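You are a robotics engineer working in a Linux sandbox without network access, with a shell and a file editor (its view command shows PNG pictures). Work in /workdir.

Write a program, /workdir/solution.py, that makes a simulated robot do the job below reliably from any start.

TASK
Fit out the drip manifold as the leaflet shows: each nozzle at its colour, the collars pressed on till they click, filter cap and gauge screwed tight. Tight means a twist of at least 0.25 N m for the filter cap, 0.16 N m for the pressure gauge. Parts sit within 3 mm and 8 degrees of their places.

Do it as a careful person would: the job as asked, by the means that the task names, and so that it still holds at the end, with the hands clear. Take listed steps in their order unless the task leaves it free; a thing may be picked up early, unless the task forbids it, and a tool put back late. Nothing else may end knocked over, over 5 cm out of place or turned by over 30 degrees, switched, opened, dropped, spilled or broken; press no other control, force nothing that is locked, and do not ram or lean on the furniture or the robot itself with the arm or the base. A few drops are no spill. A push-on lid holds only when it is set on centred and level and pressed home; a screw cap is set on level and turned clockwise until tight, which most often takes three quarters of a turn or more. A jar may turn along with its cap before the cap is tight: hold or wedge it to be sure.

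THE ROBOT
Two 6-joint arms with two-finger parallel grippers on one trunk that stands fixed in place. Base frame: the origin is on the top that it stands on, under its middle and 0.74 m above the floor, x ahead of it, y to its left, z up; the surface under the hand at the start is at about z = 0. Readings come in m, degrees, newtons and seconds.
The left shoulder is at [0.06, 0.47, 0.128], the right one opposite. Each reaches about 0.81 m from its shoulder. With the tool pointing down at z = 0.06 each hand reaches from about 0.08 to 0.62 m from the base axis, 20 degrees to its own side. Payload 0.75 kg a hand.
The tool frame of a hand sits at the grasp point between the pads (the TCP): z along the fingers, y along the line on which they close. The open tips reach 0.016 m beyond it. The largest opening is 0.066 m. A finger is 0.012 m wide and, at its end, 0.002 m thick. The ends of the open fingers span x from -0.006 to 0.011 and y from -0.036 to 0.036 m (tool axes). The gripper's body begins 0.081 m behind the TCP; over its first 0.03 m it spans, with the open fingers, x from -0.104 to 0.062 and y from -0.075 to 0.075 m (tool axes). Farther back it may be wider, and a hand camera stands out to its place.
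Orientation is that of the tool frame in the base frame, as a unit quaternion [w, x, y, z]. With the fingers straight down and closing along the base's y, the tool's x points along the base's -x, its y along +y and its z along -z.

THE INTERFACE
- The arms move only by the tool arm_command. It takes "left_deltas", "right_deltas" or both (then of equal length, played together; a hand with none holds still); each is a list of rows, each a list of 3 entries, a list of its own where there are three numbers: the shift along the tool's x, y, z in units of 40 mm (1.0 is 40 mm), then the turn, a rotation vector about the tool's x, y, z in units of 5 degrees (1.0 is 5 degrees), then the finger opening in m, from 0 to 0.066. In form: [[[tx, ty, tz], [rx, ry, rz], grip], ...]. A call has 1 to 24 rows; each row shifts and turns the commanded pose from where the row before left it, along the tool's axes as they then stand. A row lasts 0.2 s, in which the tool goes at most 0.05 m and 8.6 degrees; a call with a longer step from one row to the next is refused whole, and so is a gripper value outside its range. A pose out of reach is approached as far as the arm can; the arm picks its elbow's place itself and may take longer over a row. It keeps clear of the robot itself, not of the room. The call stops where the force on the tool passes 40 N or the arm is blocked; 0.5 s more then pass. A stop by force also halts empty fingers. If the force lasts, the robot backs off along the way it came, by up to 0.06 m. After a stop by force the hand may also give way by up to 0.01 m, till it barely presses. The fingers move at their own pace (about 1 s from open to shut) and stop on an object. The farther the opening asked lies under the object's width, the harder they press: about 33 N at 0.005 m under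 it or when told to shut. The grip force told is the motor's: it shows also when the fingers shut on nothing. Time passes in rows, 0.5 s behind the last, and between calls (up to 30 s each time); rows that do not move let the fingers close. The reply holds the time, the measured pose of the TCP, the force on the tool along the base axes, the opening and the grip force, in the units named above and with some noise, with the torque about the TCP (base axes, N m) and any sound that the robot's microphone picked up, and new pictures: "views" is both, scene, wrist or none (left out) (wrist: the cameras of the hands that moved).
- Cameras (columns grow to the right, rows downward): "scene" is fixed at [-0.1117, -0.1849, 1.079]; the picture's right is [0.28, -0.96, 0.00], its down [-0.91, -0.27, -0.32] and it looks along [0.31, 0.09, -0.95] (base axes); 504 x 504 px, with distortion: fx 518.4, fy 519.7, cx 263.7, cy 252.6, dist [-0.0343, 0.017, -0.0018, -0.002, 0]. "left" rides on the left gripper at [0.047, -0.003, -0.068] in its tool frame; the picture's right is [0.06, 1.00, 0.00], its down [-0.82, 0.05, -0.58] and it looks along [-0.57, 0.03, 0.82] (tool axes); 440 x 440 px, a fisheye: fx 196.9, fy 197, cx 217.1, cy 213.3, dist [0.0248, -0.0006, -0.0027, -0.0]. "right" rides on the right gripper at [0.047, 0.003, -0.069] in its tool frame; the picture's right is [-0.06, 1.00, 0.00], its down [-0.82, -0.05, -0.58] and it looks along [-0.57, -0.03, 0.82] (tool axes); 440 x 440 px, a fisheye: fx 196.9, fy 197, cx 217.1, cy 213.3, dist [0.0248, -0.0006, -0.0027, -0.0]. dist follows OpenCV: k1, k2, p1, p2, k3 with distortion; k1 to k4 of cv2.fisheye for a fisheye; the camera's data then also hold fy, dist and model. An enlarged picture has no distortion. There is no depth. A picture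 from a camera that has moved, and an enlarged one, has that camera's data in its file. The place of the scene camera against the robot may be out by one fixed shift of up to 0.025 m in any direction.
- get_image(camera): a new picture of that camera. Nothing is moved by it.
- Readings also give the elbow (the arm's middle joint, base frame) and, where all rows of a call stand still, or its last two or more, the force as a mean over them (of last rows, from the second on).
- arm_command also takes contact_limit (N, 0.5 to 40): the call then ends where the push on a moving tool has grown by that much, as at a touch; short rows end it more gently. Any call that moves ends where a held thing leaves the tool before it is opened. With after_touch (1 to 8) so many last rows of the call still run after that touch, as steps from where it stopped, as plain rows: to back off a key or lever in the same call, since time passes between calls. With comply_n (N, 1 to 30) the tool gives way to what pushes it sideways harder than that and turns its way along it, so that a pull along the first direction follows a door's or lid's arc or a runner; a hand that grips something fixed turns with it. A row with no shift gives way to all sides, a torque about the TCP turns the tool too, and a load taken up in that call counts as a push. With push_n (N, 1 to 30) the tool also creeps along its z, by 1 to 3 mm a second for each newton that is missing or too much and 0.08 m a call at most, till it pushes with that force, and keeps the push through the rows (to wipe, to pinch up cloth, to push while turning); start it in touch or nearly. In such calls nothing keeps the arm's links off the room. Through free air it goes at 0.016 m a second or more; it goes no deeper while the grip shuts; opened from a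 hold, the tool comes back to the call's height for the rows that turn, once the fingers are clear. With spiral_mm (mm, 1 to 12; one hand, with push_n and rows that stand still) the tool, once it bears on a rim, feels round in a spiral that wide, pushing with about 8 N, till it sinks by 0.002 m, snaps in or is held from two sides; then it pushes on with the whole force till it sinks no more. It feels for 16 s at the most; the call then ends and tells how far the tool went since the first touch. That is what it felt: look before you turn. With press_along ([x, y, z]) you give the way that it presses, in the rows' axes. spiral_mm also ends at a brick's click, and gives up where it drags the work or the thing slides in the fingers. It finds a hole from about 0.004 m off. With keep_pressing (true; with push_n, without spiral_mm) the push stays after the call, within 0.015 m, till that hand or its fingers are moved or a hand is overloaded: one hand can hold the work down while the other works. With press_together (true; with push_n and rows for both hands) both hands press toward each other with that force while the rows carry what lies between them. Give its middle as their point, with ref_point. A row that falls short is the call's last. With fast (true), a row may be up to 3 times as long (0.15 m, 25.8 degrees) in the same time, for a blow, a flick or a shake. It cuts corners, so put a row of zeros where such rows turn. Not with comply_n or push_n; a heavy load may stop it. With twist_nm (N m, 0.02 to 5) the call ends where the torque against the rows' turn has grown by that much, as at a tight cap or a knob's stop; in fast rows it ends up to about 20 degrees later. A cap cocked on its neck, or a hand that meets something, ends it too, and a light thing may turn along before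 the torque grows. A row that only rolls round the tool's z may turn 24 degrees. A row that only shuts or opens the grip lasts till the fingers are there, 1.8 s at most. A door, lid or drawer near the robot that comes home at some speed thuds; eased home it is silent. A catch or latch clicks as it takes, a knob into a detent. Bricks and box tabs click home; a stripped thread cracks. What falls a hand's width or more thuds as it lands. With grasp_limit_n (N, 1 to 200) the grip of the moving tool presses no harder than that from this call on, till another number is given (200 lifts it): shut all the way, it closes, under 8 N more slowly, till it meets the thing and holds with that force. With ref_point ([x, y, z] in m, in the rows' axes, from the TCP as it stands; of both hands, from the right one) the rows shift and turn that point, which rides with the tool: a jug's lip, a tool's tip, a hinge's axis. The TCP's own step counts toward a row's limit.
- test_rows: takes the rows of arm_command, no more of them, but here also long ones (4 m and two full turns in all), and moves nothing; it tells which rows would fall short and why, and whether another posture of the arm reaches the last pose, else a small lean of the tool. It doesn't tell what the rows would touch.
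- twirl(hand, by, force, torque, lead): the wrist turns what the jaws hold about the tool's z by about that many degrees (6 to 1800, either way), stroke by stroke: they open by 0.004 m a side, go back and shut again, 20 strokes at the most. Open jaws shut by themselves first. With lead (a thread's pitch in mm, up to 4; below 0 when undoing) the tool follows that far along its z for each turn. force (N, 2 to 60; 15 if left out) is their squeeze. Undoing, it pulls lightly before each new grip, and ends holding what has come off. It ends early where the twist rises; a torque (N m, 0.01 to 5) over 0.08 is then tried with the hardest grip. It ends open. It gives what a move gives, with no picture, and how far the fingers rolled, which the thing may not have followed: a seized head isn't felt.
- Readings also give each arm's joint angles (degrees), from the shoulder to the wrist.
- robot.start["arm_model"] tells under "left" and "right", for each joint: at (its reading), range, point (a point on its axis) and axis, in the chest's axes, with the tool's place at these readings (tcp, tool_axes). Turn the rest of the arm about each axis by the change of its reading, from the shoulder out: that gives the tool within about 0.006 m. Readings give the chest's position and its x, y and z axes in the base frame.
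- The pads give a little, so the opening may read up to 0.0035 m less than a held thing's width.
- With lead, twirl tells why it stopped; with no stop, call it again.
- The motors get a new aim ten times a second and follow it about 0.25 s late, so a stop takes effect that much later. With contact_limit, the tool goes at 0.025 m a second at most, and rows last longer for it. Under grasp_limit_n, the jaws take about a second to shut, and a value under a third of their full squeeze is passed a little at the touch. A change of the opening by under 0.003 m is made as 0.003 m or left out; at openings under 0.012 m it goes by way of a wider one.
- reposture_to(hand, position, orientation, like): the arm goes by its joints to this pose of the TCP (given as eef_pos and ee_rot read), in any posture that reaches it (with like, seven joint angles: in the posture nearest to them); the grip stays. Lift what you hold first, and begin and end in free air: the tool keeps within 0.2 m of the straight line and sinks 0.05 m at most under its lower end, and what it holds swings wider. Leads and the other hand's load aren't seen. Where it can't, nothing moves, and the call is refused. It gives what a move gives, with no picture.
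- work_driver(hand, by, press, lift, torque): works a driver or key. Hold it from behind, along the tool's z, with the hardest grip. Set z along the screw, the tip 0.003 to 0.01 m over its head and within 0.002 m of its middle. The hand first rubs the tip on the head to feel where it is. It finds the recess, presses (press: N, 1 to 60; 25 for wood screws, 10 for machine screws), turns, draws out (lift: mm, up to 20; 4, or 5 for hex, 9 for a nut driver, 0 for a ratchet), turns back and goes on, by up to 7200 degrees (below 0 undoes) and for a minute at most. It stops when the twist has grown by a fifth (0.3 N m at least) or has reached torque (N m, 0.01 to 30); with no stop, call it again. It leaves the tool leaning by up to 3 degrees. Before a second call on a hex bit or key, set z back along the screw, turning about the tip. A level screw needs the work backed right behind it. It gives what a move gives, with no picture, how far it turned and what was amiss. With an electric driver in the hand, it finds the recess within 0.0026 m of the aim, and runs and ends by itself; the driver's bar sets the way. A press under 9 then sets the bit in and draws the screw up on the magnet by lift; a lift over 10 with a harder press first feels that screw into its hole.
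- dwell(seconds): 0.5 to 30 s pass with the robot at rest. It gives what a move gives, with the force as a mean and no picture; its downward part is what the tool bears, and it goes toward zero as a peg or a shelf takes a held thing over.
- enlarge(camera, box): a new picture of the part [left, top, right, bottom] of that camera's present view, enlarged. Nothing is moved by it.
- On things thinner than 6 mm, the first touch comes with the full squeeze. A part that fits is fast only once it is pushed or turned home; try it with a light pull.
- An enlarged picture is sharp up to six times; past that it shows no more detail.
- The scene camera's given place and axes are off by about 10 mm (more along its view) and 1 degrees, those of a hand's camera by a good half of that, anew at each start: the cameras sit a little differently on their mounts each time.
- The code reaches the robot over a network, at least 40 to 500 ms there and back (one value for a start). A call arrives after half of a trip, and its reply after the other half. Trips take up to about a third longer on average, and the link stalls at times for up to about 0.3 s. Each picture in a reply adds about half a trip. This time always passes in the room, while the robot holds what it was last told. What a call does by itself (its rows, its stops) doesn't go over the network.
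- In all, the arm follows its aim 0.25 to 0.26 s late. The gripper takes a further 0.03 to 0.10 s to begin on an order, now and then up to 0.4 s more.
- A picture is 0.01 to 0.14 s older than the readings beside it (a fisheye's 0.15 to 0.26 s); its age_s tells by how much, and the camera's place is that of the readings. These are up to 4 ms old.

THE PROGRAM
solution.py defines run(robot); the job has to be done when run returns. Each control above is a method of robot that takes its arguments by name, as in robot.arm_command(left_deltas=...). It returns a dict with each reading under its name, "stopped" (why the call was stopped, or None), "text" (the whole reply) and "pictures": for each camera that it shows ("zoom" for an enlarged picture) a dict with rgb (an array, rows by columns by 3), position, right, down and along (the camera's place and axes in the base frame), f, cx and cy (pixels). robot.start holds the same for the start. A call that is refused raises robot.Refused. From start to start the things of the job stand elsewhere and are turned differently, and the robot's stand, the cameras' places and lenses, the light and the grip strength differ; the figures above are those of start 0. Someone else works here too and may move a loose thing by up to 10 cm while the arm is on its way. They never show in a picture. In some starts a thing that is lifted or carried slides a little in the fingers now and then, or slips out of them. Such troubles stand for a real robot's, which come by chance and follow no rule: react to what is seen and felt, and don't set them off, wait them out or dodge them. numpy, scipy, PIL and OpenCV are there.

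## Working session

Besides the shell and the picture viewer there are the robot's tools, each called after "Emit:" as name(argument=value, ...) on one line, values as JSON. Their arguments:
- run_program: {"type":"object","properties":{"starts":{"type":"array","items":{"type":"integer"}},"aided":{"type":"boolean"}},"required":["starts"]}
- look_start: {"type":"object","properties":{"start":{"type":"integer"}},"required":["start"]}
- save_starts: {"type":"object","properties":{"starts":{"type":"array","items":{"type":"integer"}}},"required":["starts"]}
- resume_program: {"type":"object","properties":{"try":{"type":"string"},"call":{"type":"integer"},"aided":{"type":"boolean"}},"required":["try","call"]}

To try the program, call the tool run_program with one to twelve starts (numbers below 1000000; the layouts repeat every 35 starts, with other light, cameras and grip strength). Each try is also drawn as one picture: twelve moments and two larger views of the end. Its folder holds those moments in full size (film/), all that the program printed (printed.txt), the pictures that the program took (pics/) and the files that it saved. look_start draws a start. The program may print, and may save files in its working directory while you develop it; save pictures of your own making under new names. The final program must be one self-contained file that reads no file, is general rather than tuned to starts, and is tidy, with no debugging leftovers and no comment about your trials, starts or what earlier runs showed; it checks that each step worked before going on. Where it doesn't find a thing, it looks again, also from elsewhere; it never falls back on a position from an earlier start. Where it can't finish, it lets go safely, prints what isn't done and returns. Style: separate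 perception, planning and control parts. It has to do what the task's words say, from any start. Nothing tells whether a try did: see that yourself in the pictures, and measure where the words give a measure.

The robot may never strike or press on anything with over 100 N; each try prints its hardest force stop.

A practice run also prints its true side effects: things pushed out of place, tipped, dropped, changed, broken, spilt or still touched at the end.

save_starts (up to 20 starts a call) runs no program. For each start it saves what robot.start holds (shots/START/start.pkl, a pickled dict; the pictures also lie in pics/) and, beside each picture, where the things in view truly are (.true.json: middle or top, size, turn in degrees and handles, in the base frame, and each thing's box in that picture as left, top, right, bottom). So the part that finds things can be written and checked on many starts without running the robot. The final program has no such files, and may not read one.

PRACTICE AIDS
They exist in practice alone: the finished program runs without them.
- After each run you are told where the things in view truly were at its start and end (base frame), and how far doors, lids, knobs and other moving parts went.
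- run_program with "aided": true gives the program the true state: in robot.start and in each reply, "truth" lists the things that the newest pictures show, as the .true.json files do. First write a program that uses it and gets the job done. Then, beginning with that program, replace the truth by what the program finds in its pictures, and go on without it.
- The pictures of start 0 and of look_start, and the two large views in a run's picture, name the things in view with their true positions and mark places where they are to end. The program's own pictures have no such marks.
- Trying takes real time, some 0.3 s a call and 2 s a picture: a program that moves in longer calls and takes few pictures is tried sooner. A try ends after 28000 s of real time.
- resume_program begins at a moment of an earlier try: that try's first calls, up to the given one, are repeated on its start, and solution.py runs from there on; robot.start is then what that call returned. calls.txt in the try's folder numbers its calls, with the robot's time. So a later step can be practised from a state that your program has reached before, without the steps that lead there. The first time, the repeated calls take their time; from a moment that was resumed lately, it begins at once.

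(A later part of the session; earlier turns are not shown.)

```bash
cd /workdir; cat src/i_steps.py
```

```text
# ----------------------------------------------------------------------------
# The job
# ----------------------------------------------------------------------------

PATIENCE = 12                   # tries in a row
ROLL_END = 150 * DEG
WRIST_FRICTION = 0.08           # the part of the torque reading, in N m, that may never arrive at the fingers


class Fitter:
    """Takes the parts one by one to their seats, and deals with what goes wrong on the way."""

    def __init__(self, cell, steps):
        self.cell, self.steps = cell, steps
        self.arm = self.thing = self.held = None        # the hand that holds a part, that part, its pose in the tool
        self.lost_near = None                           # where a part has gone missing
        self.shunned = []                               # tool poses at which something has failed

    def next_seats(self):
        """The empty seats of the first step that is not done."""
        empty = ([seat for seat in step if seat.thing is None] for step in self.steps)
        return next(filter(None, empty), [])

    def work(self):
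        """Goes on till all is done, or till many tries in a row have brought the job no farther."""
        farthest, patience = 0, PATIENCE
        while self.next_seats() and patience:
            try:
                self.handle_one(self.next_seats())
            except TROUBLE as setback:
                if not isinstance(setback, Setback): note(traceback.format_exc())  #DEV
                print(f"Trying again: {setback}")
                self.recover()
            patience = PATIENCE if len(self.cell.fitted) > farthest else patience - 1
            farthest = max(farthest, len(self.cell.fitted))

    def handle_one(self, seats):
        """Fits one part, or sets one down so that it can be taken in a better way."""
        cell = self.cell
        self.find_parts(seats)
        thing, seat, goal, (_, grasp, arm) = self.choose(seats)
        note("==", seat and seat.name, arm.side, thing.middle / MM, thing.tilt / DEG, "lean", angle_between(grasp.pose.axis, -UP) / DEG)  #DEV
        self.pick(arm, thing, grasp)
        if seat is None:
            self.set_down(goal)
            return
        self.put_on(seat, goal)
        cell.fitted.append(thing)
        seat.thing = thing
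        self.shunned.clear()
        print(f"Fitted: {seat.name}")

    # Choosing what to do

    def at_hand(self, seats):
        wanted = [(seat.kind, seat.colour) for seat in seats]
        return [thing for thing in self.cell.loose if (thing.kind, thing.colour) in wanted]

    def find_parts(self, seats):
        cell = self.cell
        cell.forget_hopeless()
        if self.lost_near is not None:
            around = [self.lost_near * [1, 1, 0] + at(x, y).p for x, y in ((0, 0), (-70, 70), (70, -70))]
            cell.search(seats, around, thorough=True)
            self.lost_near = None
        if not any(thing.sure for thing in self.at_hand(seats)):
            cell.survey([seat for step in self.steps for seat in step if seat.thing is None])
            survey_note(cell, self.steps)  #DEV
        if not self.at_hand(seats):
            raise Setback(f"no part was found for the {seats[0].name}")

    def in_the_way(self, arm, thing):
        """The obstacles at a part's goal. The ring is let go with one finger right beside the screen."""
        return self.cell.obstacles(arm, [thing] + (self.cell.fitted if thing.kind is RING else []))

    def plan(self, thing, goal, stands_for=None):
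        """The best way, as (cost, grasp, arm), to bring a thing to a goal, or None."""
        options, listed = [], stands_for or thing
        for arm in self.cell.arms:
            if max(level_distance(place, arm.linkage.shoulder) for place in (thing.middle, goal.poses[0].p)) < 0.72:
                move = plan_move(arm.linkage, thing, goal, self.cell.obstacles(arm, [listed]),
                                 self.in_the_way(arm, listed), arm.joints, self.shunned)
                options.append(move and (move[0] + 0.4 * (arm is not self.cell.active), move[1], arm))
        return cheapest(options)

    def choose(self, seats):
        """A thing, its seat (None if it is only to be set down), its goal, and the way there."""
        bench = self.cell.bench
        things = sorted(self.at_hand(seats),
                        key=lambda thing: (not thing.sure, thing.misses, thing.tilt > 20 * DEG, -thing.middle[1]))
        pairs = [(thing, [seat for seat in seats if seat.colour == thing.colour][:2]) for thing in things]
        for thing, fitting in pairs:
            for seat in fitting:
                way = self.plan(thing, seat_goal(seat, bench))
                if way:
                    return thing, seat, seat_goal(seat, bench), way
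        for thing, fitting in pairs:
            for goal in self.stopovers(thing, fitting[0]):
                way = self.plan(thing, goal)
                if way:
                    return thing, None, goal, way
        for thing in things:
            thing.misses += 2
        raise Setback(f"no way was found to take a {things[0].kind.name} to its seat")

    def stopovers(self, thing, seat):
        """Goals on the table from which a part can be taken to its seat, or a screwed one at least be stood upright."""
        kind, bench = thing.kind, self.cell.bench
        spots_nearby = self.cell.free_spots(0.5 * (thing.middle + bench(at(-200, seat.y).p)))
        for rest, spot in product(kind.stopovers, spots_nearby):
            tilt, height = rest
            onward = table_goal(kind, spot, kind.rests[0]) if tilt and kind in SCREWED else seat_goal(seat, bench)
            headings = [heading for heading in (YAWS[::3] if tilt else YAWS[:1])
                        if self.plan(Thing(kind, kind.resting(spot + height * UP, tilt, heading)), onward, thing)]
            if headings:
                yield table_goal(kind, spot, rest, headings if tilt else YAWS)

    # Taking and carrying

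    def pick(self, arm, thing, grasp):
        cell, kind = self.cell, thing.kind
        thing.misses += 1               # till it is in the fingers
        cell.travel(arm, level_frame(thing.pose) @ grasp.pose @ Pose(-(grasp.back + 0.015) * UP), opening=grasp.opening)
        self.look_again(arm, thing)
        frame = level_frame(thing.pose)
        tool = frame @ grasp.pose
        self.shunned.append(tool)
        near = tool @ Pose(-grasp.back * UP)
        arm.go(near)
        arm.centre(near, tolerance=0.8 * MM)
        arm.go(tool @ at(z=-4), 0.008)
        arm.settle(tool, 1.5 * MM)
        note("pick miss", arm.miss(tool) / MM, (arm.joints / DEG).round())  #DEV
        if np.linalg.norm(arm.miss(tool)) > 4 * MM:
            arm.go(near, 0.008)
            raise Setback(f"the fingers do not get round the {kind.name}")
        held = aligned(arm.tool.inv @ frame, [0, 1, 0])
        arm.set_fingers(0, kind.squeeze)
        note("gap", arm.gap / MM, arm.reading("gripper_force"))  #DEV
        if not arm.grips(kind):
            arm.set_fingers(grasp.opening)
            arm.go(near, 0.008)
            raise Setback(f"the fingers did not get hold of the {kind.name}")
        cell.loose.remove(thing)
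        thing.merit, thing.misses = 1.0, 0
        self.arm, self.thing, self.held = arm, thing, held.shifted([0, kind.aside - held(kind.grips[0] * UP)[1], 0])
        self.shunned.pop()
        arm.go(arm.tool.shifted(0.03 * UP), 0.008)

    def look_again(self, arm, thing):
        """Finds a part anew from close by; it may have been moved since it was seen."""
        cell, point = self.cell, thing.middle
        view = arm.look_at(point, thing.kind.size + 0.018)
        seen = recognise(view, thing.kind, thing.colour, view.pose.p, point, cell.floors(point),
                         cell.blockers(point, thing), thing.pose)
        if seen is None:
            cell.loose.remove(thing)
            self.shunned.append(arm.tool)
            self.lost_near = point
            raise Setback(f"a {thing.kind.name} is no longer where it was")
        before, thing.pose = thing.pose, seen.pose
        turned = np.linalg.norm(level_frame(before).step_to(level_frame(seen.pose))[3:])
        if level_distance(point, thing.middle) > 0.008 or turned > 12 * DEG:
            raise Setback(f"a {thing.kind.name} lies otherwise than it seemed to")

    def hover(self, goal):
        """Carries the held part over a goal and sees how it sits in the fingers. Returns its place and the picture."""
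        cell, arm, kind = self.cell, self.arm, self.thing.kind
        for _ in range(4):
            self.check_hold()
            placing = plan_placing(arm.linkage, kind, self.held, goal, self.in_the_way(arm, self.thing), arm.joints,
                                   self.shunned)
            if placing is None:
                raise Setback(f"the {kind.name} cannot be put there as it is held")
            place = placing[1]
            cell.travel(arm, (place @ self.held.inv).shifted(goal.rise * UP), load=load_balls(kind, self.held))
            view = arm.look_at([arm.tool(self.held(kind.middle)), place.p + goal.rise * UP - 0.025 * UP],
                               max(kind.size + 0.006, 0.036))
            self.check_hold()
            before, seen = self.held, find_held(view, kind, self.held)
            if seen is None:
                self.shunned.append(place @ self.held.inv)
                continue
            self.held = seen
            if np.linalg.norm(seen.p - before.p) < 0.006 and angle_between(seen.axis, before.axis) < 8 * DEG:
                return place, view
        raise Setback(f"it is not clear how the {kind.name} sits in the fingers")

    def check_hold(self):
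        if not self.arm.holding:
            raise Setback(f"the {self.thing.kind.name} has left the fingers")

    def let_go(self, rise):
        """Opens the fingers a little and draws the hand up. Returns the arm."""
        arm, kind = self.arm, self.thing.kind
        self.thing.pose = arm.tool @ self.held
        self.arm = self.thing = self.held = None
        arm.set_fingers(kind.width + (0.0034 if kind is RING else 0.008))
        arm.go(arm.tool.shifted(rise * UP), 0.01)
        return arm

    def set_down(self, goal):
        place, _ = self.hover(goal)
        self.arm.sink(place @ self.held.inv, [place.p[2] + 0.004], self.held.p)
        self.check_hold()
        self.cell.loose.append(self.thing)
        self.let_go(0.04)

    # Fitting

    def put_on(self, seat, goal):
        """Lowers the held part on its seat, makes it fast in the way of its kind, and sees that it sits there."""
        cell, arm, thing, kind = self.cell, self.arm, self.thing, seat.kind
        for _ in range(3):
            place, view = self.hover(goal)
            if seat.twist and (np.hypot(*self.held.p[:2]) > 3.5 * MM or angle_between(self.held.axis, -UP) > 5 * DEG):
                raise Setback(f"the {kind.name} is held askew")
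            carried = [(kind.shape, view.tool @ self.held)]
            if kind is COLLAR:
                self.check_nozzle(seat, view, carried)
            bench = find_bench(view, cell.bench, shapes(cell.fitted) + carried)
            target = place.shifted(bench.p - cell.bench.p) @ self.held.inv
            clicks = cell.link.clicks
            if kind is CAP:
                height, shift = arm.probe(target, seat.gates, self.held.p)
                bench = bench.shifted(shift)
            else:
                height = arm.sink(target, seat.gates, self.held.p)
            self.check_hold()
            # A collar that is round its nozzle is not drawn up again, as it may take the nozzle along.
            if height < (0.014 if kind is COLLAR else SEATED) and (not seat.twist or self.screw(seat, bench)):
                break
            self.shunned.append(target)
            arm.go(arm.tool.shifted((goal.rise - height) * UP), 0.008)
        else:
            raise Setback(f"the {seat.name} does not go on")
        if kind is COLLAR and height < SEATED:
            self.press_till_click(arm, self.held.p, clicks, (16, 26))
        self.let_go(goal.rise)
        self.finish(arm, thing, seat, bench, clicks)

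    def check_nozzle(self, seat, view, carried):
        """Makes sure that the nozzle under a collar's seat is still there; if not, its seat counts as empty again."""
        cell = self.cell
        below = next(other for step in self.steps for other in step if other.kind is NOZZLE and other.y == seat.y)
        if is_gone(view, below.thing, [(MANIFOLD, cell.bench)] + shapes(cell.fitted, below.thing) + carried):
            cell.fitted.remove(below.thing)
            self.lost_near, below.thing = below.thing.middle, None
            raise Setback(f"the {below.name} is gone")

    def finish(self, arm, thing, seat, bench, clicks):
        """Looks at a part that was let go on its seat, and pushes a ring or a collar home where it is not yet."""
        cell, kind, home = self.cell, seat.kind, seat.pose(bench, seat.home)
        for pushes_left in range({RING: 5, COLLAR: 3}.get(kind, 0), -1, -1):
            pose = self.inspect(arm, seat, bench)
            if pose is None:
                break
            thing.pose = pose
            sits = (level_distance(pose.p, home.p) < 4.5 * MM and pose.p[2] < home.p[2] + 2.8 * MM
                    and thing.tilt < 6 * DEG)
            if sits and (kind is not COLLAR or cell.link.clicks > clicks):
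                thing.pose = seat.pose(cell.bench, seat.home)
                return
            if pushes_left and kind is RING:
                self.push_ring(arm, thing, seat, bench)
            elif pushes_left:
                self.push_collar(arm, thing, seat, bench, clicks)
        if pose is None:
            self.lost_near = home.p
        else:
            cell.loose.append(thing)
        raise Setback(f"the {seat.name} does not sit as it should")

    def inspect(self, arm, seat, bench):
        """The pose of the part on a seat, seen from where the hand is or from another side; None if there is none."""
        cell, point = self.cell, seat.pose(bench, seat.home)(seat.kind.middle)
        for distance in (None, 0.14, 0.17):
            if distance is None or cell.face(point, distance, [arm], [arm.tool]):
                view = arm.look_at(point, seat.kind.size + 0.016)
                pose = find_on_seat(view, seat, bench, [(MANIFOLD, bench)] + shapes(cell.fitted))
                if pose is not None:
                    return pose
        return None

    def straddle(self, arm, thing, seat, bench, opening, height):
        """Brings the fingertips over a part's high and low sides. Returns the tool's pose with them at a height."""
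        body, obstacles, options = Body(arm.linkage, opening), self.cell.obstacles(arm), []
        for yaw, lean in product(YAWS, np.array([0, -12, 12]) * DEG):
            axes = tool_axes(yaw, lean)
            tool = Pose(seat.pose(bench, height + 5 * MM * abs(np.sin(lean))).p - axes @ PAD, axes)
            cost = rate_poses(body, [tool, tool.shifted(0.05 * UP)], obstacles, arm.joints, 0.3 * MM)
            if cost is not None:
                options.append((cost + 10 * abs(lean) + 15 * abs(thing.pose.axis @ tool_axes(yaw)[:, 0]), tool))
        if not options:
            raise Setback(f"the {seat.name} cannot be reached")
        tool = cheapest(options)[1]
        self.cell.travel(arm, tool.shifted((seat.gates[0] + 0.02 - height) * UP), 0.01)
        return tool

    def push_ring(self, arm, ring, seat, bench):
        """Sweeps a cocked ring's low side in against the neck, so that its high side stands out to be pushed down."""
        tool = self.straddle(arm, ring, seat, bench, OPEN, seat.home)
        above = arm.tool
        arm.set_fingers(OPEN)
        arm.go(tool, 0.008)
        for height, opening in ((-1 * MM, 0.0545), (2 * MM, 0.051)):
            arm.settle(tool.shifted(height * UP), 1 * MM)
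            arm.set_fingers(opening, 8)
            note("swept", arm.gap / MM, arm.miss(tool) / MM)  #DEV
        arm.set_fingers(0.058)
        arm.go(tool.shifted(0.03 * UP), 0.008)
        arm.set_fingers(0.046)
        arm.sink(tool.shifted(RING.height * UP), [(NECK_TOP + 5) * MM])
        arm.press(5, PAD)
        arm.go(above, 0.01)
        arm.set_fingers(OPEN)

    def push_collar(self, arm, collar, seat, bench, clicks):
        """Pushes a collar home with a fingertip on either side of its nozzle."""
        tool = self.straddle(arm, collar, seat, bench, 0.018, seat.landing + COLLAR.height)
        above = arm.tool
        arm.set_fingers(0.018)
        arm.sink(tool, seat.gates[:1])
        self.press_till_click(arm, PAD, clicks, (18, 28, 36))
        arm.go(above, 0.01)
        arm.set_fingers(OPEN)

    def press_till_click(self, arm, point, clicks, forces):
        for force in forces:
            if self.cell.link.clicks == clicks:
                arm.press(force, point)

    def screw(self, seat, bench):
        """Turns the held part on, stroke by stroke, and then slowly till the wrist feels that it is tight.

        Returns False, still holding the part, where the first stroke shows that it has not found its thread.
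        """
        arm, kind = self.arm, seat.kind
        centre, grip = seat.pose(bench, 0).p, arm.tool.p[2] - seat.landing

        def regrip(foot, squeeze):
            arm.set_fingers(kind.width + 0.009)
            arm.roll(-ROLL_END - arm.roll_angle)
            tool = Pose(centre + (foot + grip) * UP, turn_between(arm.tool.axis, -UP) @ arm.tool.R)
            arm.advance(arm.miss(tool, TIP * UP), tool, TIP * UP)
            arm.centre(tool, TIP * UP, 0.7 * MM)
            arm.set_fingers(0, squeeze)
            self.check_hold()

        arm.press(4, self.held.p)
        turned = 0.0
        for stroke in range(8):
            start = arm.roll_angle
            stopped = arm.roll(ROLL_END - start, (23 if turned < 750 * DEG else 8) * DEG,
                               twist_nm=0.6 * seat.twist + 0.03)
            turned += arm.roll_angle - start
            note("stroke", turned / DEG, arm.reading("wrist_torque"), arm.reading("wrist_force"), (arm.tool(self.held.p) - centre) / MM)  #DEV
            if stroke == 0 and level_distance(arm.tool(self.held.p), centre) > 3.2 * MM:
                return False
            regrip(max(seat.home, seat.landing - PITCH * turned / (2 * np.pi)), 200 if stopped else 12)
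            if stopped and self.tighten(1.5 * seat.twist + WRIST_FRICTION):
                print(f"Tight: {kind.name}, with {abs(arm.reading('wrist_torque')[2]):.2f} N m at the wrist")
                return True
        raise Setback(f"the {kind.name} does not get tight")

    def tighten(self, torque):
        """Turns on in small steps; returns whether the torque was reached."""
        trace = []  #DEV
        for _ in range(40):
            felt = abs(self.arm.reading("wrist_torque")[2])
            trace.append(felt)  #DEV
            if felt > torque:
                break
            self.arm.roll(np.clip((torque - felt) / 0.06, 1.5, 5) * DEG)
        note("tighten", np.array(trace))  #DEV
        return felt > torque

    # After a setback

    def recover(self):
        """Sets down what is still held, and takes the hand up."""
        arm = self.cell.active
        try:
            if self.thing is not None and self.arm.holding:
                self.put_aside()
        except Setback as setback:
            print(f"Letting go: {setback}")
        if arm is None:
            return
        if self.thing is not None:
            self.lost_near = arm.tool.p
            self.arm = self.thing = self.held = None
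            self.cell.link.call("dwell", seconds=2)
        if arm.opening == 0:
            arm.set_fingers(arm.gap + 0.009)
        try:
            self.cell.lift(arm)
        except Setback as setback:
            print(f"The hand stays where it is: {setback}")

    def put_aside(self):
        arm, kind = self.arm, self.thing.kind
        over_pipe = abs(self.cell.bench.inv(arm.tool.p)[0]) < 0.01
        if kind in SCREWED and over_pipe and arm.tool(self.held.p)[2] < NECK_TOP * MM:
            raise Setback(f"the {kind.name} is on its thread")
        self.cell.lift(arm)
        rests, drops = kind.stopovers + kind.rests[:1], (0, 4 * MM, 9 * MM)
        for rest, drop, spot in product(rests, drops, self.cell.free_spots(arm.tool.p)):
            goal = table_goal(kind, spot, rest, drop=drop)
            if plan_placing(arm.linkage, kind, self.held, goal, self.in_the_way(arm, self.thing), arm.joints):
                return self.set_down(goal)
        raise Setback(f"there is no place to set the {kind.name} down")


def run(robot):
    cell = Cell(robot)
    steps = None
    try:
        steps = leaflet_steps(cell.calibrate())
        if RB[0]: RB[0].extra['colours'] = [s.colour for s in steps[4]]  #DEV
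        Fitter(cell, steps).work()
    except TROUBLE as setback:
        if not isinstance(setback, Setback): note(traceback.format_exc())  #DEV
        print(f"Giving up: {setback}")
    try:
        if cell.active is not None:
            cell.park(cell.active)
    except Setback as setback:
        print(f"The arm could not be parked: {setback}")
    undone = ["all parts"] if steps is None else [seat.name for seat in sum(steps, []) if seat.thing is None]
    print("Not done: " + ", ".join(undone) if undone else "The manifold is fitted out.")
```

```bash
cd /workdir; cat src/h_job.py src/d_models.py
```

```text
# ----------------------------------------------------------------------------
# The cell: two arms at a bench, and what is known to stand on it
# ----------------------------------------------------------------------------

WIDE = (122, 40, 312, 200)          # the part of a hand's picture that the fingers leave free
SIGHT = (217, 125)                  # a pixel in the middle of that part

# Where the left hand looks at the manifold from, in its frame: x, y, z in mm, then yaw, lean and roll in degrees.
SIGHTING_POSES = [(0, 60, 175, -60, 20, 0), (30, 200, 190, -100, 0, 0), (-40, 110, 160, -20, 25, 20),
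                  (40, 130, 165, -125, -10, -20), (-30, 230, 200, -80, -20, 15), (20, 150, 165, 30, -10, 0),
                  (-10, 100, 145, -50, 0, -15), (-30, 170, 200, -55, 15, 32)]

# The points of the table that a first and a second search look at, in the manifold's frame.
FIRST_SEARCH = [(-150, -80), (150, -80), (150, -340), (-130, -320), (-150, 200), (130, 200), (150, 460), (-150, 460)]
SECOND_SEARCH = [(0, 50), (0, -130), (-220, -20), (-200, -240), (-30, -420), (90, -230), (240, -260), (200, -450),
                 (0, 230), (110, 90), (-220, 130), (-230, 340), (-60, 380), (0, 560), (200, 380), (220, 540)]


class Cell:
    def __init__(self, robot):
        self.link = Link(robot)
        self.arms = (Arm(self.link, "left"), Arm(self.link, "right"))
        self.active = None                  # the arm that is at work; the other one is parked
        self.bench = self.leaflet = self.block = None       # the frames of the manifold, leaflet and nozzle block
        self.block_support = 0.27           # what a fit has to beat to be taken for the block
        self.loose, self.fitted = [], []
        self.ring_board = []                # the room round the ring's holder, where nothing is to be set down

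    # What is in the way

    def furniture(self):
        return room_solids(self.bench) + ([] if self.bench is None else leaflet_solids(self.leaflet, self.bench))

    def holders(self):
        return (([] if self.bench is None else manifold_solids(self.bench))
                + ([] if self.block is None else [box(self.block, (-62, 62), (-45, 45), (0, BLOCK_TOP))]))

    def obstacles(self, arm, without=()):
        other = self.arms[arm is self.arms[0]]
        tool, (_, _, elbow, wrist, _, _), _ = other.linkage.frames(other.linkage.inverse(self.parking(other)))
        parked = [post(tool, 110, -210, -55), post(tool, 60, -60, 20),
                  post(pose_along(elbow, wrist - elbow), 50, -30, 330)]
        things = [thing for thing in self.loose + self.fitted if thing not in without]
        return Obstacles([TABLE] + parked + self.furniture() + self.holders() + thing_solids(things))

    def blockers(self, point, without=None):
        """The shapes, with their poses, that may hide something at a point."""
        near = [thing for thing in self.loose + self.fitted if level_distance(thing.middle, point) < 0.12]
        return [(MANIFOLD, self.bench)] * bool(abs(self.bench.inv(point)[0]) < 0.13) + shapes(near, without)

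    def floors(self, point):
        """The heights on which a part at a point may rest."""
        near = Obstacles(self.holders()).clearance(np.array([[*point[:2], 0.008, 0.0]])) < 0.015
        return [0.0, PLATE * MM] if near else [0.0]

    def free_spots(self, near):
        """Some bare places on the table, those nearest to a point first."""
        obstacles = Obstacles(self.furniture() + self.holders() + thing_solids(self.loose) + self.ring_board)
        grid = [self.bench(at(x, y).p) for x in range(-200, 200, 20) for y in range(-400, 500, 20)]
        found = []
        for spot in sorted(grid, key=lambda spot: level_distance(spot, near)):
            if (len(found) < 6 and all(level_distance(spot, other) > 0.09 for other in found)
                    and obstacles.clearance(np.array([[*spot[:2], 0.01, 0.0]]), 0.08) > 0.072):
                found.append(spot)
        return found

    # Getting about

    @staticmethod
    def parking(arm):
        return Pose(arm.nominal.shoulder * [1, 1, 0] + [0.33, 0, 0.26], tool_axes(0))

    def travel(self, arm, tool, margin=0.02, opening=None, load=NO_LOAD):
        """Takes a hand to a pose by a clear way, after parking the other one, and sets the fingers as it goes."""
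        if self.active not in (None, arm):
            self.park(self.active)
        self.active = arm
        goal = arm.linkage.inverse(tool)
        if not within_limits(goal):
            raise Setback("a pose is out of reach")
        body = Body(arm.linkage, max(arm.gap, opening or 0), load)
        route = plan_high_route(body, arm.joints, goal, self.obstacles(arm), margin)
        if route is None:
            raise Setback("no clear way was found")
        arm.opening = opening or arm.opening
        stopped = arm.drive(timed(arm.linkage, route, 0.03 if len(load) else 0.04))
        if stopped:
            raise Setback(stopped)

    def lift(self, arm):
        """Takes a hand a little way straight up, unless that would bring the arm against the furniture."""
        above = arm.tool.shifted(0.03 * UP)
        joints = arm.linkage.inverse(above)
        if within_limits(joints) and Body(arm.linkage, arm.gap).clearance(joints, Obstacles(self.furniture())) > 0:
            arm.go(above, 0.008)

    def park(self, arm):
        self.travel(arm, self.parking(arm), opening=OPEN)
        self.active = None

    def face(self, point, distance, arms=None, shunned=()):
        """Brings the camera of one of the hands over a point and returns that arm, or None where none gets there."""
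        options = []
        for arm in arms or self.arms:
            look = plan_look(arm.linkage, arm.mount, arm.lens.rays(SIGHT), point, distance, self.obstacles(arm),
                             arm.joints, shunned)
            options.append(look and (look[0] + 0.7 * (arm is not self.active), look[1], arm))
        if cheapest(options) is None:
            return None
        _, tool, arm = cheapest(options)
        self.travel(arm, tool, 0.03, OPEN)
        return arm

    # Finding the manifold

    def calibrate(self):
        """Finds the manifold, and by it and by the fingers how the arms truly stand. Returns the label's colours."""
        looks, fingers = [], {}
        for arm in self.arms:
            self.park(arm)
        for arm in self.arms:
            own = self.sight_manifold(arm)
            steps = [arm.told_mount.step_to(look.read.inv @ look.wide.told) for look in own]
            arm.told_mount = arm.told_mount.nudged(np.mean(steps, axis=0))
            fingers[arm] = find_mount([look.wide for look in own] + [arm.look((117, 130, 317, 330))], arm.told_mount)
            arm.mount = fingers[arm].pose.inv
            looks += own
        self.adjust(self.arms, looks, fingers)
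        for look in looks:
            look.fit(self.bench)
        misfits = self.adjust(self.arms, looks, fingers)
        note("calibrated", self.bench.p / MM, len(misfits), misfits.max(), [fit.support for fit in fingers.values()])  #DEV
        if np.median(misfits) > 2.5:
            raise Setback("the pictures of the manifold do not agree")
        self.leaflet = find_leaflet([look.wide for look in looks], self.bench)
        return label_colours([look.close for look in looks], self.bench)

    def sight_manifold(self, arm):
        """Looks for the manifold with one hand, and then at it from many sides."""
        side, looks = -arm.linkage.sign, []
        for x, y, z in ((0.3, 0.03, 0.21), (0.3, 0.15, 0.28), (0.22, 0.05, 0.25), (0.38, 0.1, 0.27)):
            self.travel(arm, Pose([x, side * (y + 0.08 * (side < 0)), z], tool_axes(0, 0, side * 15 * DEG)), 0.04)
            looks.append(Sighting(arm, self.bench))
            if looks[-1].seen is not None:
                break
        else:
            raise Setback("the manifold was not found")
        self.bench = self.bench or looks[-1].wide.pose @ looks[-1].seen
        self.adjust([arm], looks, {})
        for x, y, z, yaw, lean, roll in SIGHTING_POSES:
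            tool = self.bench @ Pose(at(x, y if side > 0 else 90 - y, z).p,
                                     tool_axes(side * yaw * DEG, lean * DEG, side * roll * DEG))
            if within_limits(arm.linkage.inverse(tool)):
                self.travel(arm, tool, 0.04)
                looks.append(Sighting(arm, self.bench))
        return looks

    def adjust(self, arms, looks, fingers):
        sightings = [(look.arm, look.arm.place(look.wide).joints, look.seen) for look in looks if look.seen is not None]
        self.bench, misfits = calibrate(arms, sightings, fingers, self.bench)
        for look in looks:
            look.arm.place(look.wide)
            look.arm.place(look.close)
        return misfits

    # Finding the parts

    def missing(self, seats):
        """The kinds and colours of which fewer parts surely lie about than these seats need."""
        needed = Counter((seat.kind, seat.colour) for seat in seats)
        known = Counter((thing.kind, thing.colour) for thing in self.loose if thing.sure)
        return sorted(needed - known, key=lambda item: KINDS.index(item[0]))

    def search(self, seats, points, thorough):
        """Looks at one point after another till a part is known for each seat."""
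        for point in points:
            if self.missing(seats):
                arm = self.face(point, 0.25 if thorough else 0.31)
                if arm is not None:
                    self.scan(arm, seats, point, thorough)

    def survey(self, seats):
        """Searches the whole table, and once more from closer by if something is still missing."""
        for places, thorough in ((FIRST_SEARCH, False), (SECOND_SEARCH, True)):
            self.search(seats, [self.bench(at(x, y).p) for x, y in places], thorough)

    def scan(self, arm, seats, centre, thorough):
        """Takes a wide picture, and a close one of each patch of colour in it that no known thing accounts for."""
        above = from_above(arm.look())
        eye = above.pose.p
        if not self.fitted:
            self.note_block(find_block(above))
        for kind, colour in self.missing(seats):
            found = [spot for name in kind.tints_of(colour)[:1 + thorough] for spot in spots(above, kind, name)]
            for strength, pixel in sorted(found, key=lambda spot: -spot[0])[:40]:
                point = above.at_height(pixel, kind.rests[0][1])
                foot = above.at_height(pixel, min(point[2], PLATE * MM))
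                if (level_distance(point, centre) < 0.23 and (thorough or strength > 1.3)
                        and (kind, colour) in self.missing(seats)
                        and in_sight(eye, foot, self.accounted_for(kind, thorough))):
                    close = arm.look_at(point, kind.size + 0.025)
                    self.add(recognise(close, kind, colour, eye, point, self.floors(point), self.blockers(point)))

    def accounted_for(self, kind, thorough):
        """The solids on which a kind of part is not looked for."""
        known = [thing for thing in self.loose if thing.sure and KINDS.index(thing.kind) <= KINDS.index(kind)]
        look_alikes = [box(self.bench, (-53, -28), (-141, 141), (0, 17))] if kind is NOZZLE else self.holders()
        return self.furniture() + thing_solids(known + self.fitted) + ([] if thorough else look_alikes)

    def note_block(self, fit):
        fixed = Obstacles(self.furniture() + manifold_solids(self.bench))
        if fit.support > self.block_support and fixed.clearance(np.r_[fit.pose.p + 0.01 * UP, 0][None]) > 0.02:
            self.block, self.block_support = fit.pose, fit.support

    def add(self, thing):
        """Takes a newly seen part on the list, unless something with more credit is known to be in its place."""
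        fixed = thing_solids(self.fitted) + manifold_solids(self.bench) + self.furniture()
        if thing is None or inside(thing.middle, fixed):
            return
        rivals = [other for other in self.loose
                  if inside(thing.middle, thing_solids([other])) or inside(other.middle, thing_solids([thing]))]
        thing.misses = max((other.misses for other in rivals if other.kind is thing.kind), default=0)
        if all(thing.credit > other.credit for other in rivals):
            self.loose = [other for other in self.loose if other not in rivals] + [thing]
            if thing.kind is RING and not self.ring_board:
                self.ring_board = [post(Pose(thing.middle * [1, 1, 0]), 90, 0, 30)]

    def forget_hopeless(self):
        """Drops the parts that have often been missed and all near them, so that those places are looked at afresh."""
        places = [thing.middle for thing in self.loose if thing.misses >= 4]
        self.loose = [thing for thing in self.loose
                      if all(level_distance(thing.middle, place) > 0.08 for place in places)]


class Sighting:
    """A wide and a close picture from one hand, and the manifold's pose in the camera's frame if they show it."""

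    def __init__(self, arm, bench):
        self.arm, self.read = arm, arm.read_tool()
        self.wide, self.close = arm.look(), arm.look(WIDE)
        self.seen = None
        self.fit(bench)

    def fit(self, bench):
        fit = find_manifold(self.wide, self.close, bench)
        self.seen = fit and self.wide.pose.inv @ fit.pose


# ----------------------------------------------------------------------------
# What the things look like (sizes in mm)
# ----------------------------------------------------------------------------

def at(x=0.0, y=0.0, z=0.0):
    return Pose(np.array([x, y, z]) * MM)


# The manifold's frame lies on the table under its pipe, between outlets 3 and 4; y runs toward the filter.
PLATE = 16.3
NOZZLE_COLOURS = ("red", "yellow", "green")
OUTLET_Y = 115.0 - 46.0 * np.arange(6)
STUD_Y, HOUSING_Y = 177.8, 254.4
LABEL_FIELDS = np.array([(-40.1, y, PLATE) for y in OUTLET_Y]) * MM

OUTLET_TOP, STUD_TOP, SHOULDER, NECK_TOP = 73.7, 76.2, 75.6, 92.3
OUTLETS = [Lathe([(11, 42), (11, 55.6), (14.5, 55.6), (14.5, 64.7), (11, 64.7), (11, OUTLET_TOP), (6.12, OUTLET_TOP),
                  (5.1, 72.7), (5.1, 52), (0, 52)], rims=[2, 3, 5, 6, 7], walls=[2, 4], pose=at(y=y), around=40)
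           for y in OUTLET_Y]
STUD = Lathe([(11, 50), (11, 66.1), (4.95, 66.1), (4.95, 75), (4, STUD_TOP), (0, STUD_TOP)], rims=[1, 2, 4],
             walls=[0, 2], pose=at(y=STUD_Y))
HOUSING = Lathe([(23.8, PLATE), (23.8, 54.8), (26.7, 54.8), (26.7, SHOULDER), (20.8, SHOULDER), (20.8, NECK_TOP),
                 (16.95, NECK_TOP), (15.7, 91.1), (15.7, 54), (0, 54)], rims=[0, 2, 3, 5, 6, 7], walls=[0, 2, 4],
                pose=at(y=HOUSING_Y), around=64)
PIPE = Lathe([(0, -142), (16.4, -142), (16.4, 235), (0, 235)], rims=[], walls=[1],
             pose=Pose([0, 0, 35.7 * MM], about("x", -np.pi / 2)))


def manifold_shape():
    corners = [(-53.6, -164.8, PLATE), (53.6, -164.8, PLATE), (53.6, 305.1, PLATE), (-53.6, 305.1, PLATE)]
    label = [((-27.7, -140.3, PLATE), (-27.7, 140.3, PLATE))]
    label += [((-53, y, PLATE), (-27.7, y, PLATE)) for y in (-140.3, 140.3)]
    for y in OUTLET_Y:
        label += [((x, y - 16, PLATE), (x, y + 16, PLATE)) for x in (-49.55, -30.7)]
        label += [((-46.5, y + end, PLATE), (-33.7, y + end, PLATE)) for end in (-18.75, 18.75)]
    return Shape(Lines(list(zip(corners, np.roll(corners, 1, 0))), 12), Lines(label, 3.5),
                 *OUTLETS, STUD, HOUSING, PIPE)


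MANIFOLD = manifold_shape()


def frame_lines(width, depth, z=0.0, spacing=6):
    corners = np.array([(-1, -1, 0), (1, -1, 0), (1, 1, 0), (-1, 1, 0)]) * [width / 2, depth / 2, 0] + [0, 0, z]
    return Lines(list(zip(corners, np.roll(corners, 1, 0))), spacing)


BLOCK_TOP = 16.0
BLOCK = Shape(frame_lines(122, 89, BLOCK_TOP, 4),
              *[Lathe([(5.3, BLOCK_TOP), (5.3, 3)], rims=[0], walls=[], pose=at(x, y), around=16)
                for x in (-41, 0, 41) for y in (-25, 25)])
LEAFLET_LEAN = Pose(R=about("y", 25 * DEG))         # its frame lies in the middle of its lower edge


def leaflet_shape(height):
    low, high = (LEAFLET_LEAN([[0, -212, z], [0, 212, z]]) for z in (0, height))
    return Shape(Lines([low, (low[0], high[0]), (low[1], high[1])], 5))


class Kind:
    """A sort of part. Its frame lies in the middle of its foot, with z up its axis.

    bulk: cylinders (radius, low, high) that enclose it. tints: its colours, which cover at least the share tinted of
    it. rests: the ways in which it comes to lie, each a tilt in degrees and the height of its middle; stopovers:
    those of them in which it can be set down. The fingertips take it aside of its axis, where it is width thick, with
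    squeeze newtons; grips are the heights for that when they come from its end and from its side.
    """

    def __init__(self, name, lathe, bulk, tints, tinted, rests, stopovers, width, grips, squeeze, aside=0.0):
        self.name, self.shape, self.bulk, self.tints, self.tinted = name, Shape(lathe), bulk, tints, tinted
        self.rests = [(tilt * DEG, height * MM) for tilt, height in rests]
        self.stopovers = [self.rests[i] for i in stopovers]
        self.width, self.grips, self.squeeze, self.aside = width * MM, np.array(grips) * MM, squeeze, aside * MM
        self.radius, self.height = lathe.profile.max(0)
        self.middle = UP * self.height / 2
        self.size = np.hypot(self.radius, self.height / 2)
        self.skin = np.vstack([lathe.circle[::4] * r + UP * z for a, b in zip(lathe.profile, lathe.profile[1:])
                               for r, z in np.linspace(a, b, int(np.linalg.norm(b - a) / (3 * MM)) + 3)[1:-1]])

    def tints_of(self, colour):
        return [colour] if colour else self.tints

    def resting(self, middle, tilt, heading=0.0):
        axes = about("z", heading) @ about("y", tilt)
        return Pose(middle - axes @ self.middle, axes)


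SCREEN = Kind("filter screen",
              Lathe([(0, 0), (13.95, 0), (15.45, 2.4), (15.45, 9), (14.85, 9), (14.85, 53.6), (15.45, 53.6),
                     (15.45, 59.5), (13.95, 62), (0, 62)], rims=[1, 2, 3, 6, 7, 8], walls=[2, 4, 6]),
              bulk=[(15.5, 0, 62)], tints=["orange"], tinted=0.08, rests=[(0, 31), (90, 15.4)], stopovers=[0, 1],
              width=30.5, grips=(48, 50), squeeze=15)
RING = Kind("sealing ring",
            Lathe([(22.6, 0), (27, 0), (27, 5), (21.4, 5), (21.4, 1.5), (22.6, 0)],
                  rims=[1, 2, 3, 4], walls=[1], around=64),
            bulk=[(27, 0, 5)], tints=["coral"], tinted=0.5, rests=[(0, 18.5), (0, 2.5), (20, 14)], stopovers=[1],
            width=5.6, grips=(1.8, 1.8), squeeze=10, aside=24.2)
CAP = Kind("filter cap",
           Lathe([(0, 40), (22, 40), (22, 0), (27, 0), (27, 39.3), (26, 43.4), (15, 46.4), (0, 48)], rims=[2, 3, 5],
                 walls=[3, 4], around=64),
           bulk=[(27.5, 0, 48)], tints=["blue"], tinted=0.3, rests=[(0, 24), (90, 27), (180, 24)], stopovers=[0, 1],
           width=54, grips=(24, 22), squeeze=20)
GAUGE = Kind("pressure gauge",
             Lathe([(0, 9), (6.3, 9), (6.3, 0), (11, 0), (11, 18), (21, 18), (21, 33), (19.7, 34.2), (0, 34.2)],
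                   rims=[2, 3, 5, 6, 7], walls=[3, 5], around=56),
             bulk=[(11, 0, 18), (21, 18, 34)], tints=["white", "grey"], tinted=0.25,
             rests=[(0, 17), (0, 25), (62, 18), (90, 21), (180, 17)], stopovers=[0, 3, 2],
             width=42, grips=(21, 26), squeeze=20)
NOZZLE = Kind("nozzle",
              Lathe([(0, 0), (3.6, 0), (4.85, 1.5), (4.85, 13), (10.5, 13), (10.5, 16), (6.05, 16), (6.05, 35),
                     (2.9, 39.2), (2.9, 44), (4, 44), (2.45, 52), (0, 52)],
                    rims=[1, 4, 5, 10, 11], walls=[2, 4, 6, 7, 8, 10], around=40),
              bulk=[(5, 0, 13), (10.5, 13, 16), (6, 16, 37), (4, 37, 52)], tints=NOZZLE_COLOURS, tinted=0.5,
              rests=[(0, 27), (102, 8), (66, 15)], stopovers=[1], width=12, grips=(19, 26), squeeze=25)
STEM_GRIPS = (8 * MM, 3.5 * MM)             # fingers that come from a nozzle's foot have to stay short of its flange
COLLAR = Kind("lock collar",
              Lathe([(12.42, 0), (14.97, 0), (14.97, 16), (6.45, 16), (6.45, 14.4), (7.7, 13.2), (11.3, 13.2),
                     (11.3, 1.2), (12.42, 0)], rims=[0, 1, 2, 3], walls=[1]),
              bulk=[(15, 0, 16)], tints=["grey"], tinted=0.5, rests=[(0, 8), (180, 8), (90, 15)], stopovers=[0, 2],
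              width=30, grips=(5, 8.5), squeeze=25)
KINDS = (RING, CAP, SCREEN, NOZZLE, COLLAR, GAUGE)          # the hardest to mistake first
SCREWED = (CAP, GAUGE)
PITCH = 3 * MM

# How parts get stuck over their seats: the rise of the middle, the tilt in degrees, and the shift toward the low side.
COCKED = {RING: [(12, 17, 0), (12, 25, 3.5), (20, 18, 0)], COLLAR: [(12, 18, 0), (20, 18, 0), (10, 9, 0)]}


class Thing:
    """One part, where it was last seen, and the merit of that sighting. Only nozzles have a colour."""

    def __init__(self, kind, pose, colour=None, merit=1.0):
        self.kind, self.pose, self.colour, self.merit = kind, pose, colour, merit
        self.misses = 0                 # how often it could not be taken

    @property
    def sure(self):
        return self.merit > 0.6 and self.misses < 2

    @property
    def credit(self):
        """Of two things that were seen in one place, the one with more credit is believed."""
        return self.sure, -KINDS.index(self.kind), self.merit

    @property
    def middle(self):
        return self.pose(self.kind.middle)

    @property
    def tilt(self):
        return angle_between(self.pose.axis, UP)


def shapes(things, without=None):
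    return [(thing.kind.shape, thing.pose) for thing in things if thing is not without]


class Seat:
    """The place of one part on the manifold. Its heights are those of the part's foot.

    gates: where the part has to be well centred on its way down. landing: where it is to come to rest, before it is
    pressed or turned on to home. twist: the torque, in N m, that makes a screwed part tight.
    """

    def __init__(self, kind, y, gates, landing, home, colour=None, twist=None):
        self.kind, self.y, self.colour, self.twist = kind, y, colour, twist
        self.gates, self.landing, self.home = np.array(gates) * MM, landing * MM, home * MM
        self.thing = None               # the part that has been fitted here
        self.name = f"{colour or ''} {kind.name}".strip()
        if y in OUTLET_Y:
            self.name += f" at outlet {list(OUTLET_Y).index(y) + 1}"

    def pose(self, bench, height):
        return bench @ Pose([0, self.y * MM, height])


def leaflet_steps(colours):
    """The steps of the leaflet in their order; within a step the order is free."""
    return [[Seat(SCREEN, HOUSING_Y, [NECK_TOP], 54, 54)],
            [Seat(RING, HOUSING_Y, [116], 106.5, SHOULDER)],
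            [Seat(CAP, HOUSING_Y, [116, NECK_TOP], 89.3, 80.5, twist=0.25)],
            [Seat(GAUGE, STUD_Y, [STUD_TOP], 70.6, 66.1, twist=0.16)],
            [Seat(NOZZLE, y, [OUTLET_TOP], 60.7, 60.7, colour) for y, colour in zip(OUTLET_Y, colours)],
            [Seat(COLLAR, y, [113, 98], 66.5, 64.8) for y in OUTLET_Y]]


# Cuts through a finger, in the tool's frame: z, least and most x, least and most y beyond half the gap.
FINGER = np.array([[16.5, -1.3, 8.7, 0, 1.7], [-17, -13.3, 15.3, 3.3, 16.7],
                   [-45, -23.4, 21, 6.1, 25], [-58, -28, 24, 7.4, 26]])


def finger_points(gap, side, step=6.0):
    """Points on the skin of one finger."""
    points = []
    for z in np.linspace(FINGER[0, 0], FINGER[-1, 0], int(np.ptp(FINGER[:, 0]) / step) + 1):
        x0, x1, y0, y1 = (np.interp(-z, -FINGER[:, 0], column) for column in FINGER[:, 1:].T)
        points += [(x, side * (y + gap / 2 / MM), z) for y in (y0, y1)
                   for x in np.linspace(x0, x1, int((x1 - x0) / 12) + 2)]
    return np.array(points) * MM


def fingers_shape(gap):
    half, sides = gap / 2 / MM, (-1, 1)
    tips = [((8.66, s * half, 16.6), (-1.32, s * half, 16.6)) for s in sides]
    inner = [((-1.32, s * half, 16.6), (-16.92, s * (half + 4.3), -27)) for s in sides]
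    outer = [((8.66, s * (half + 1.68), 16.6), (15.34, s * (half + 16.72), -17)) for s in sides]
    return Shape(Lines(tips, 0.8), Lines(inner, 2.2), Lines(outer, 1.6))
```

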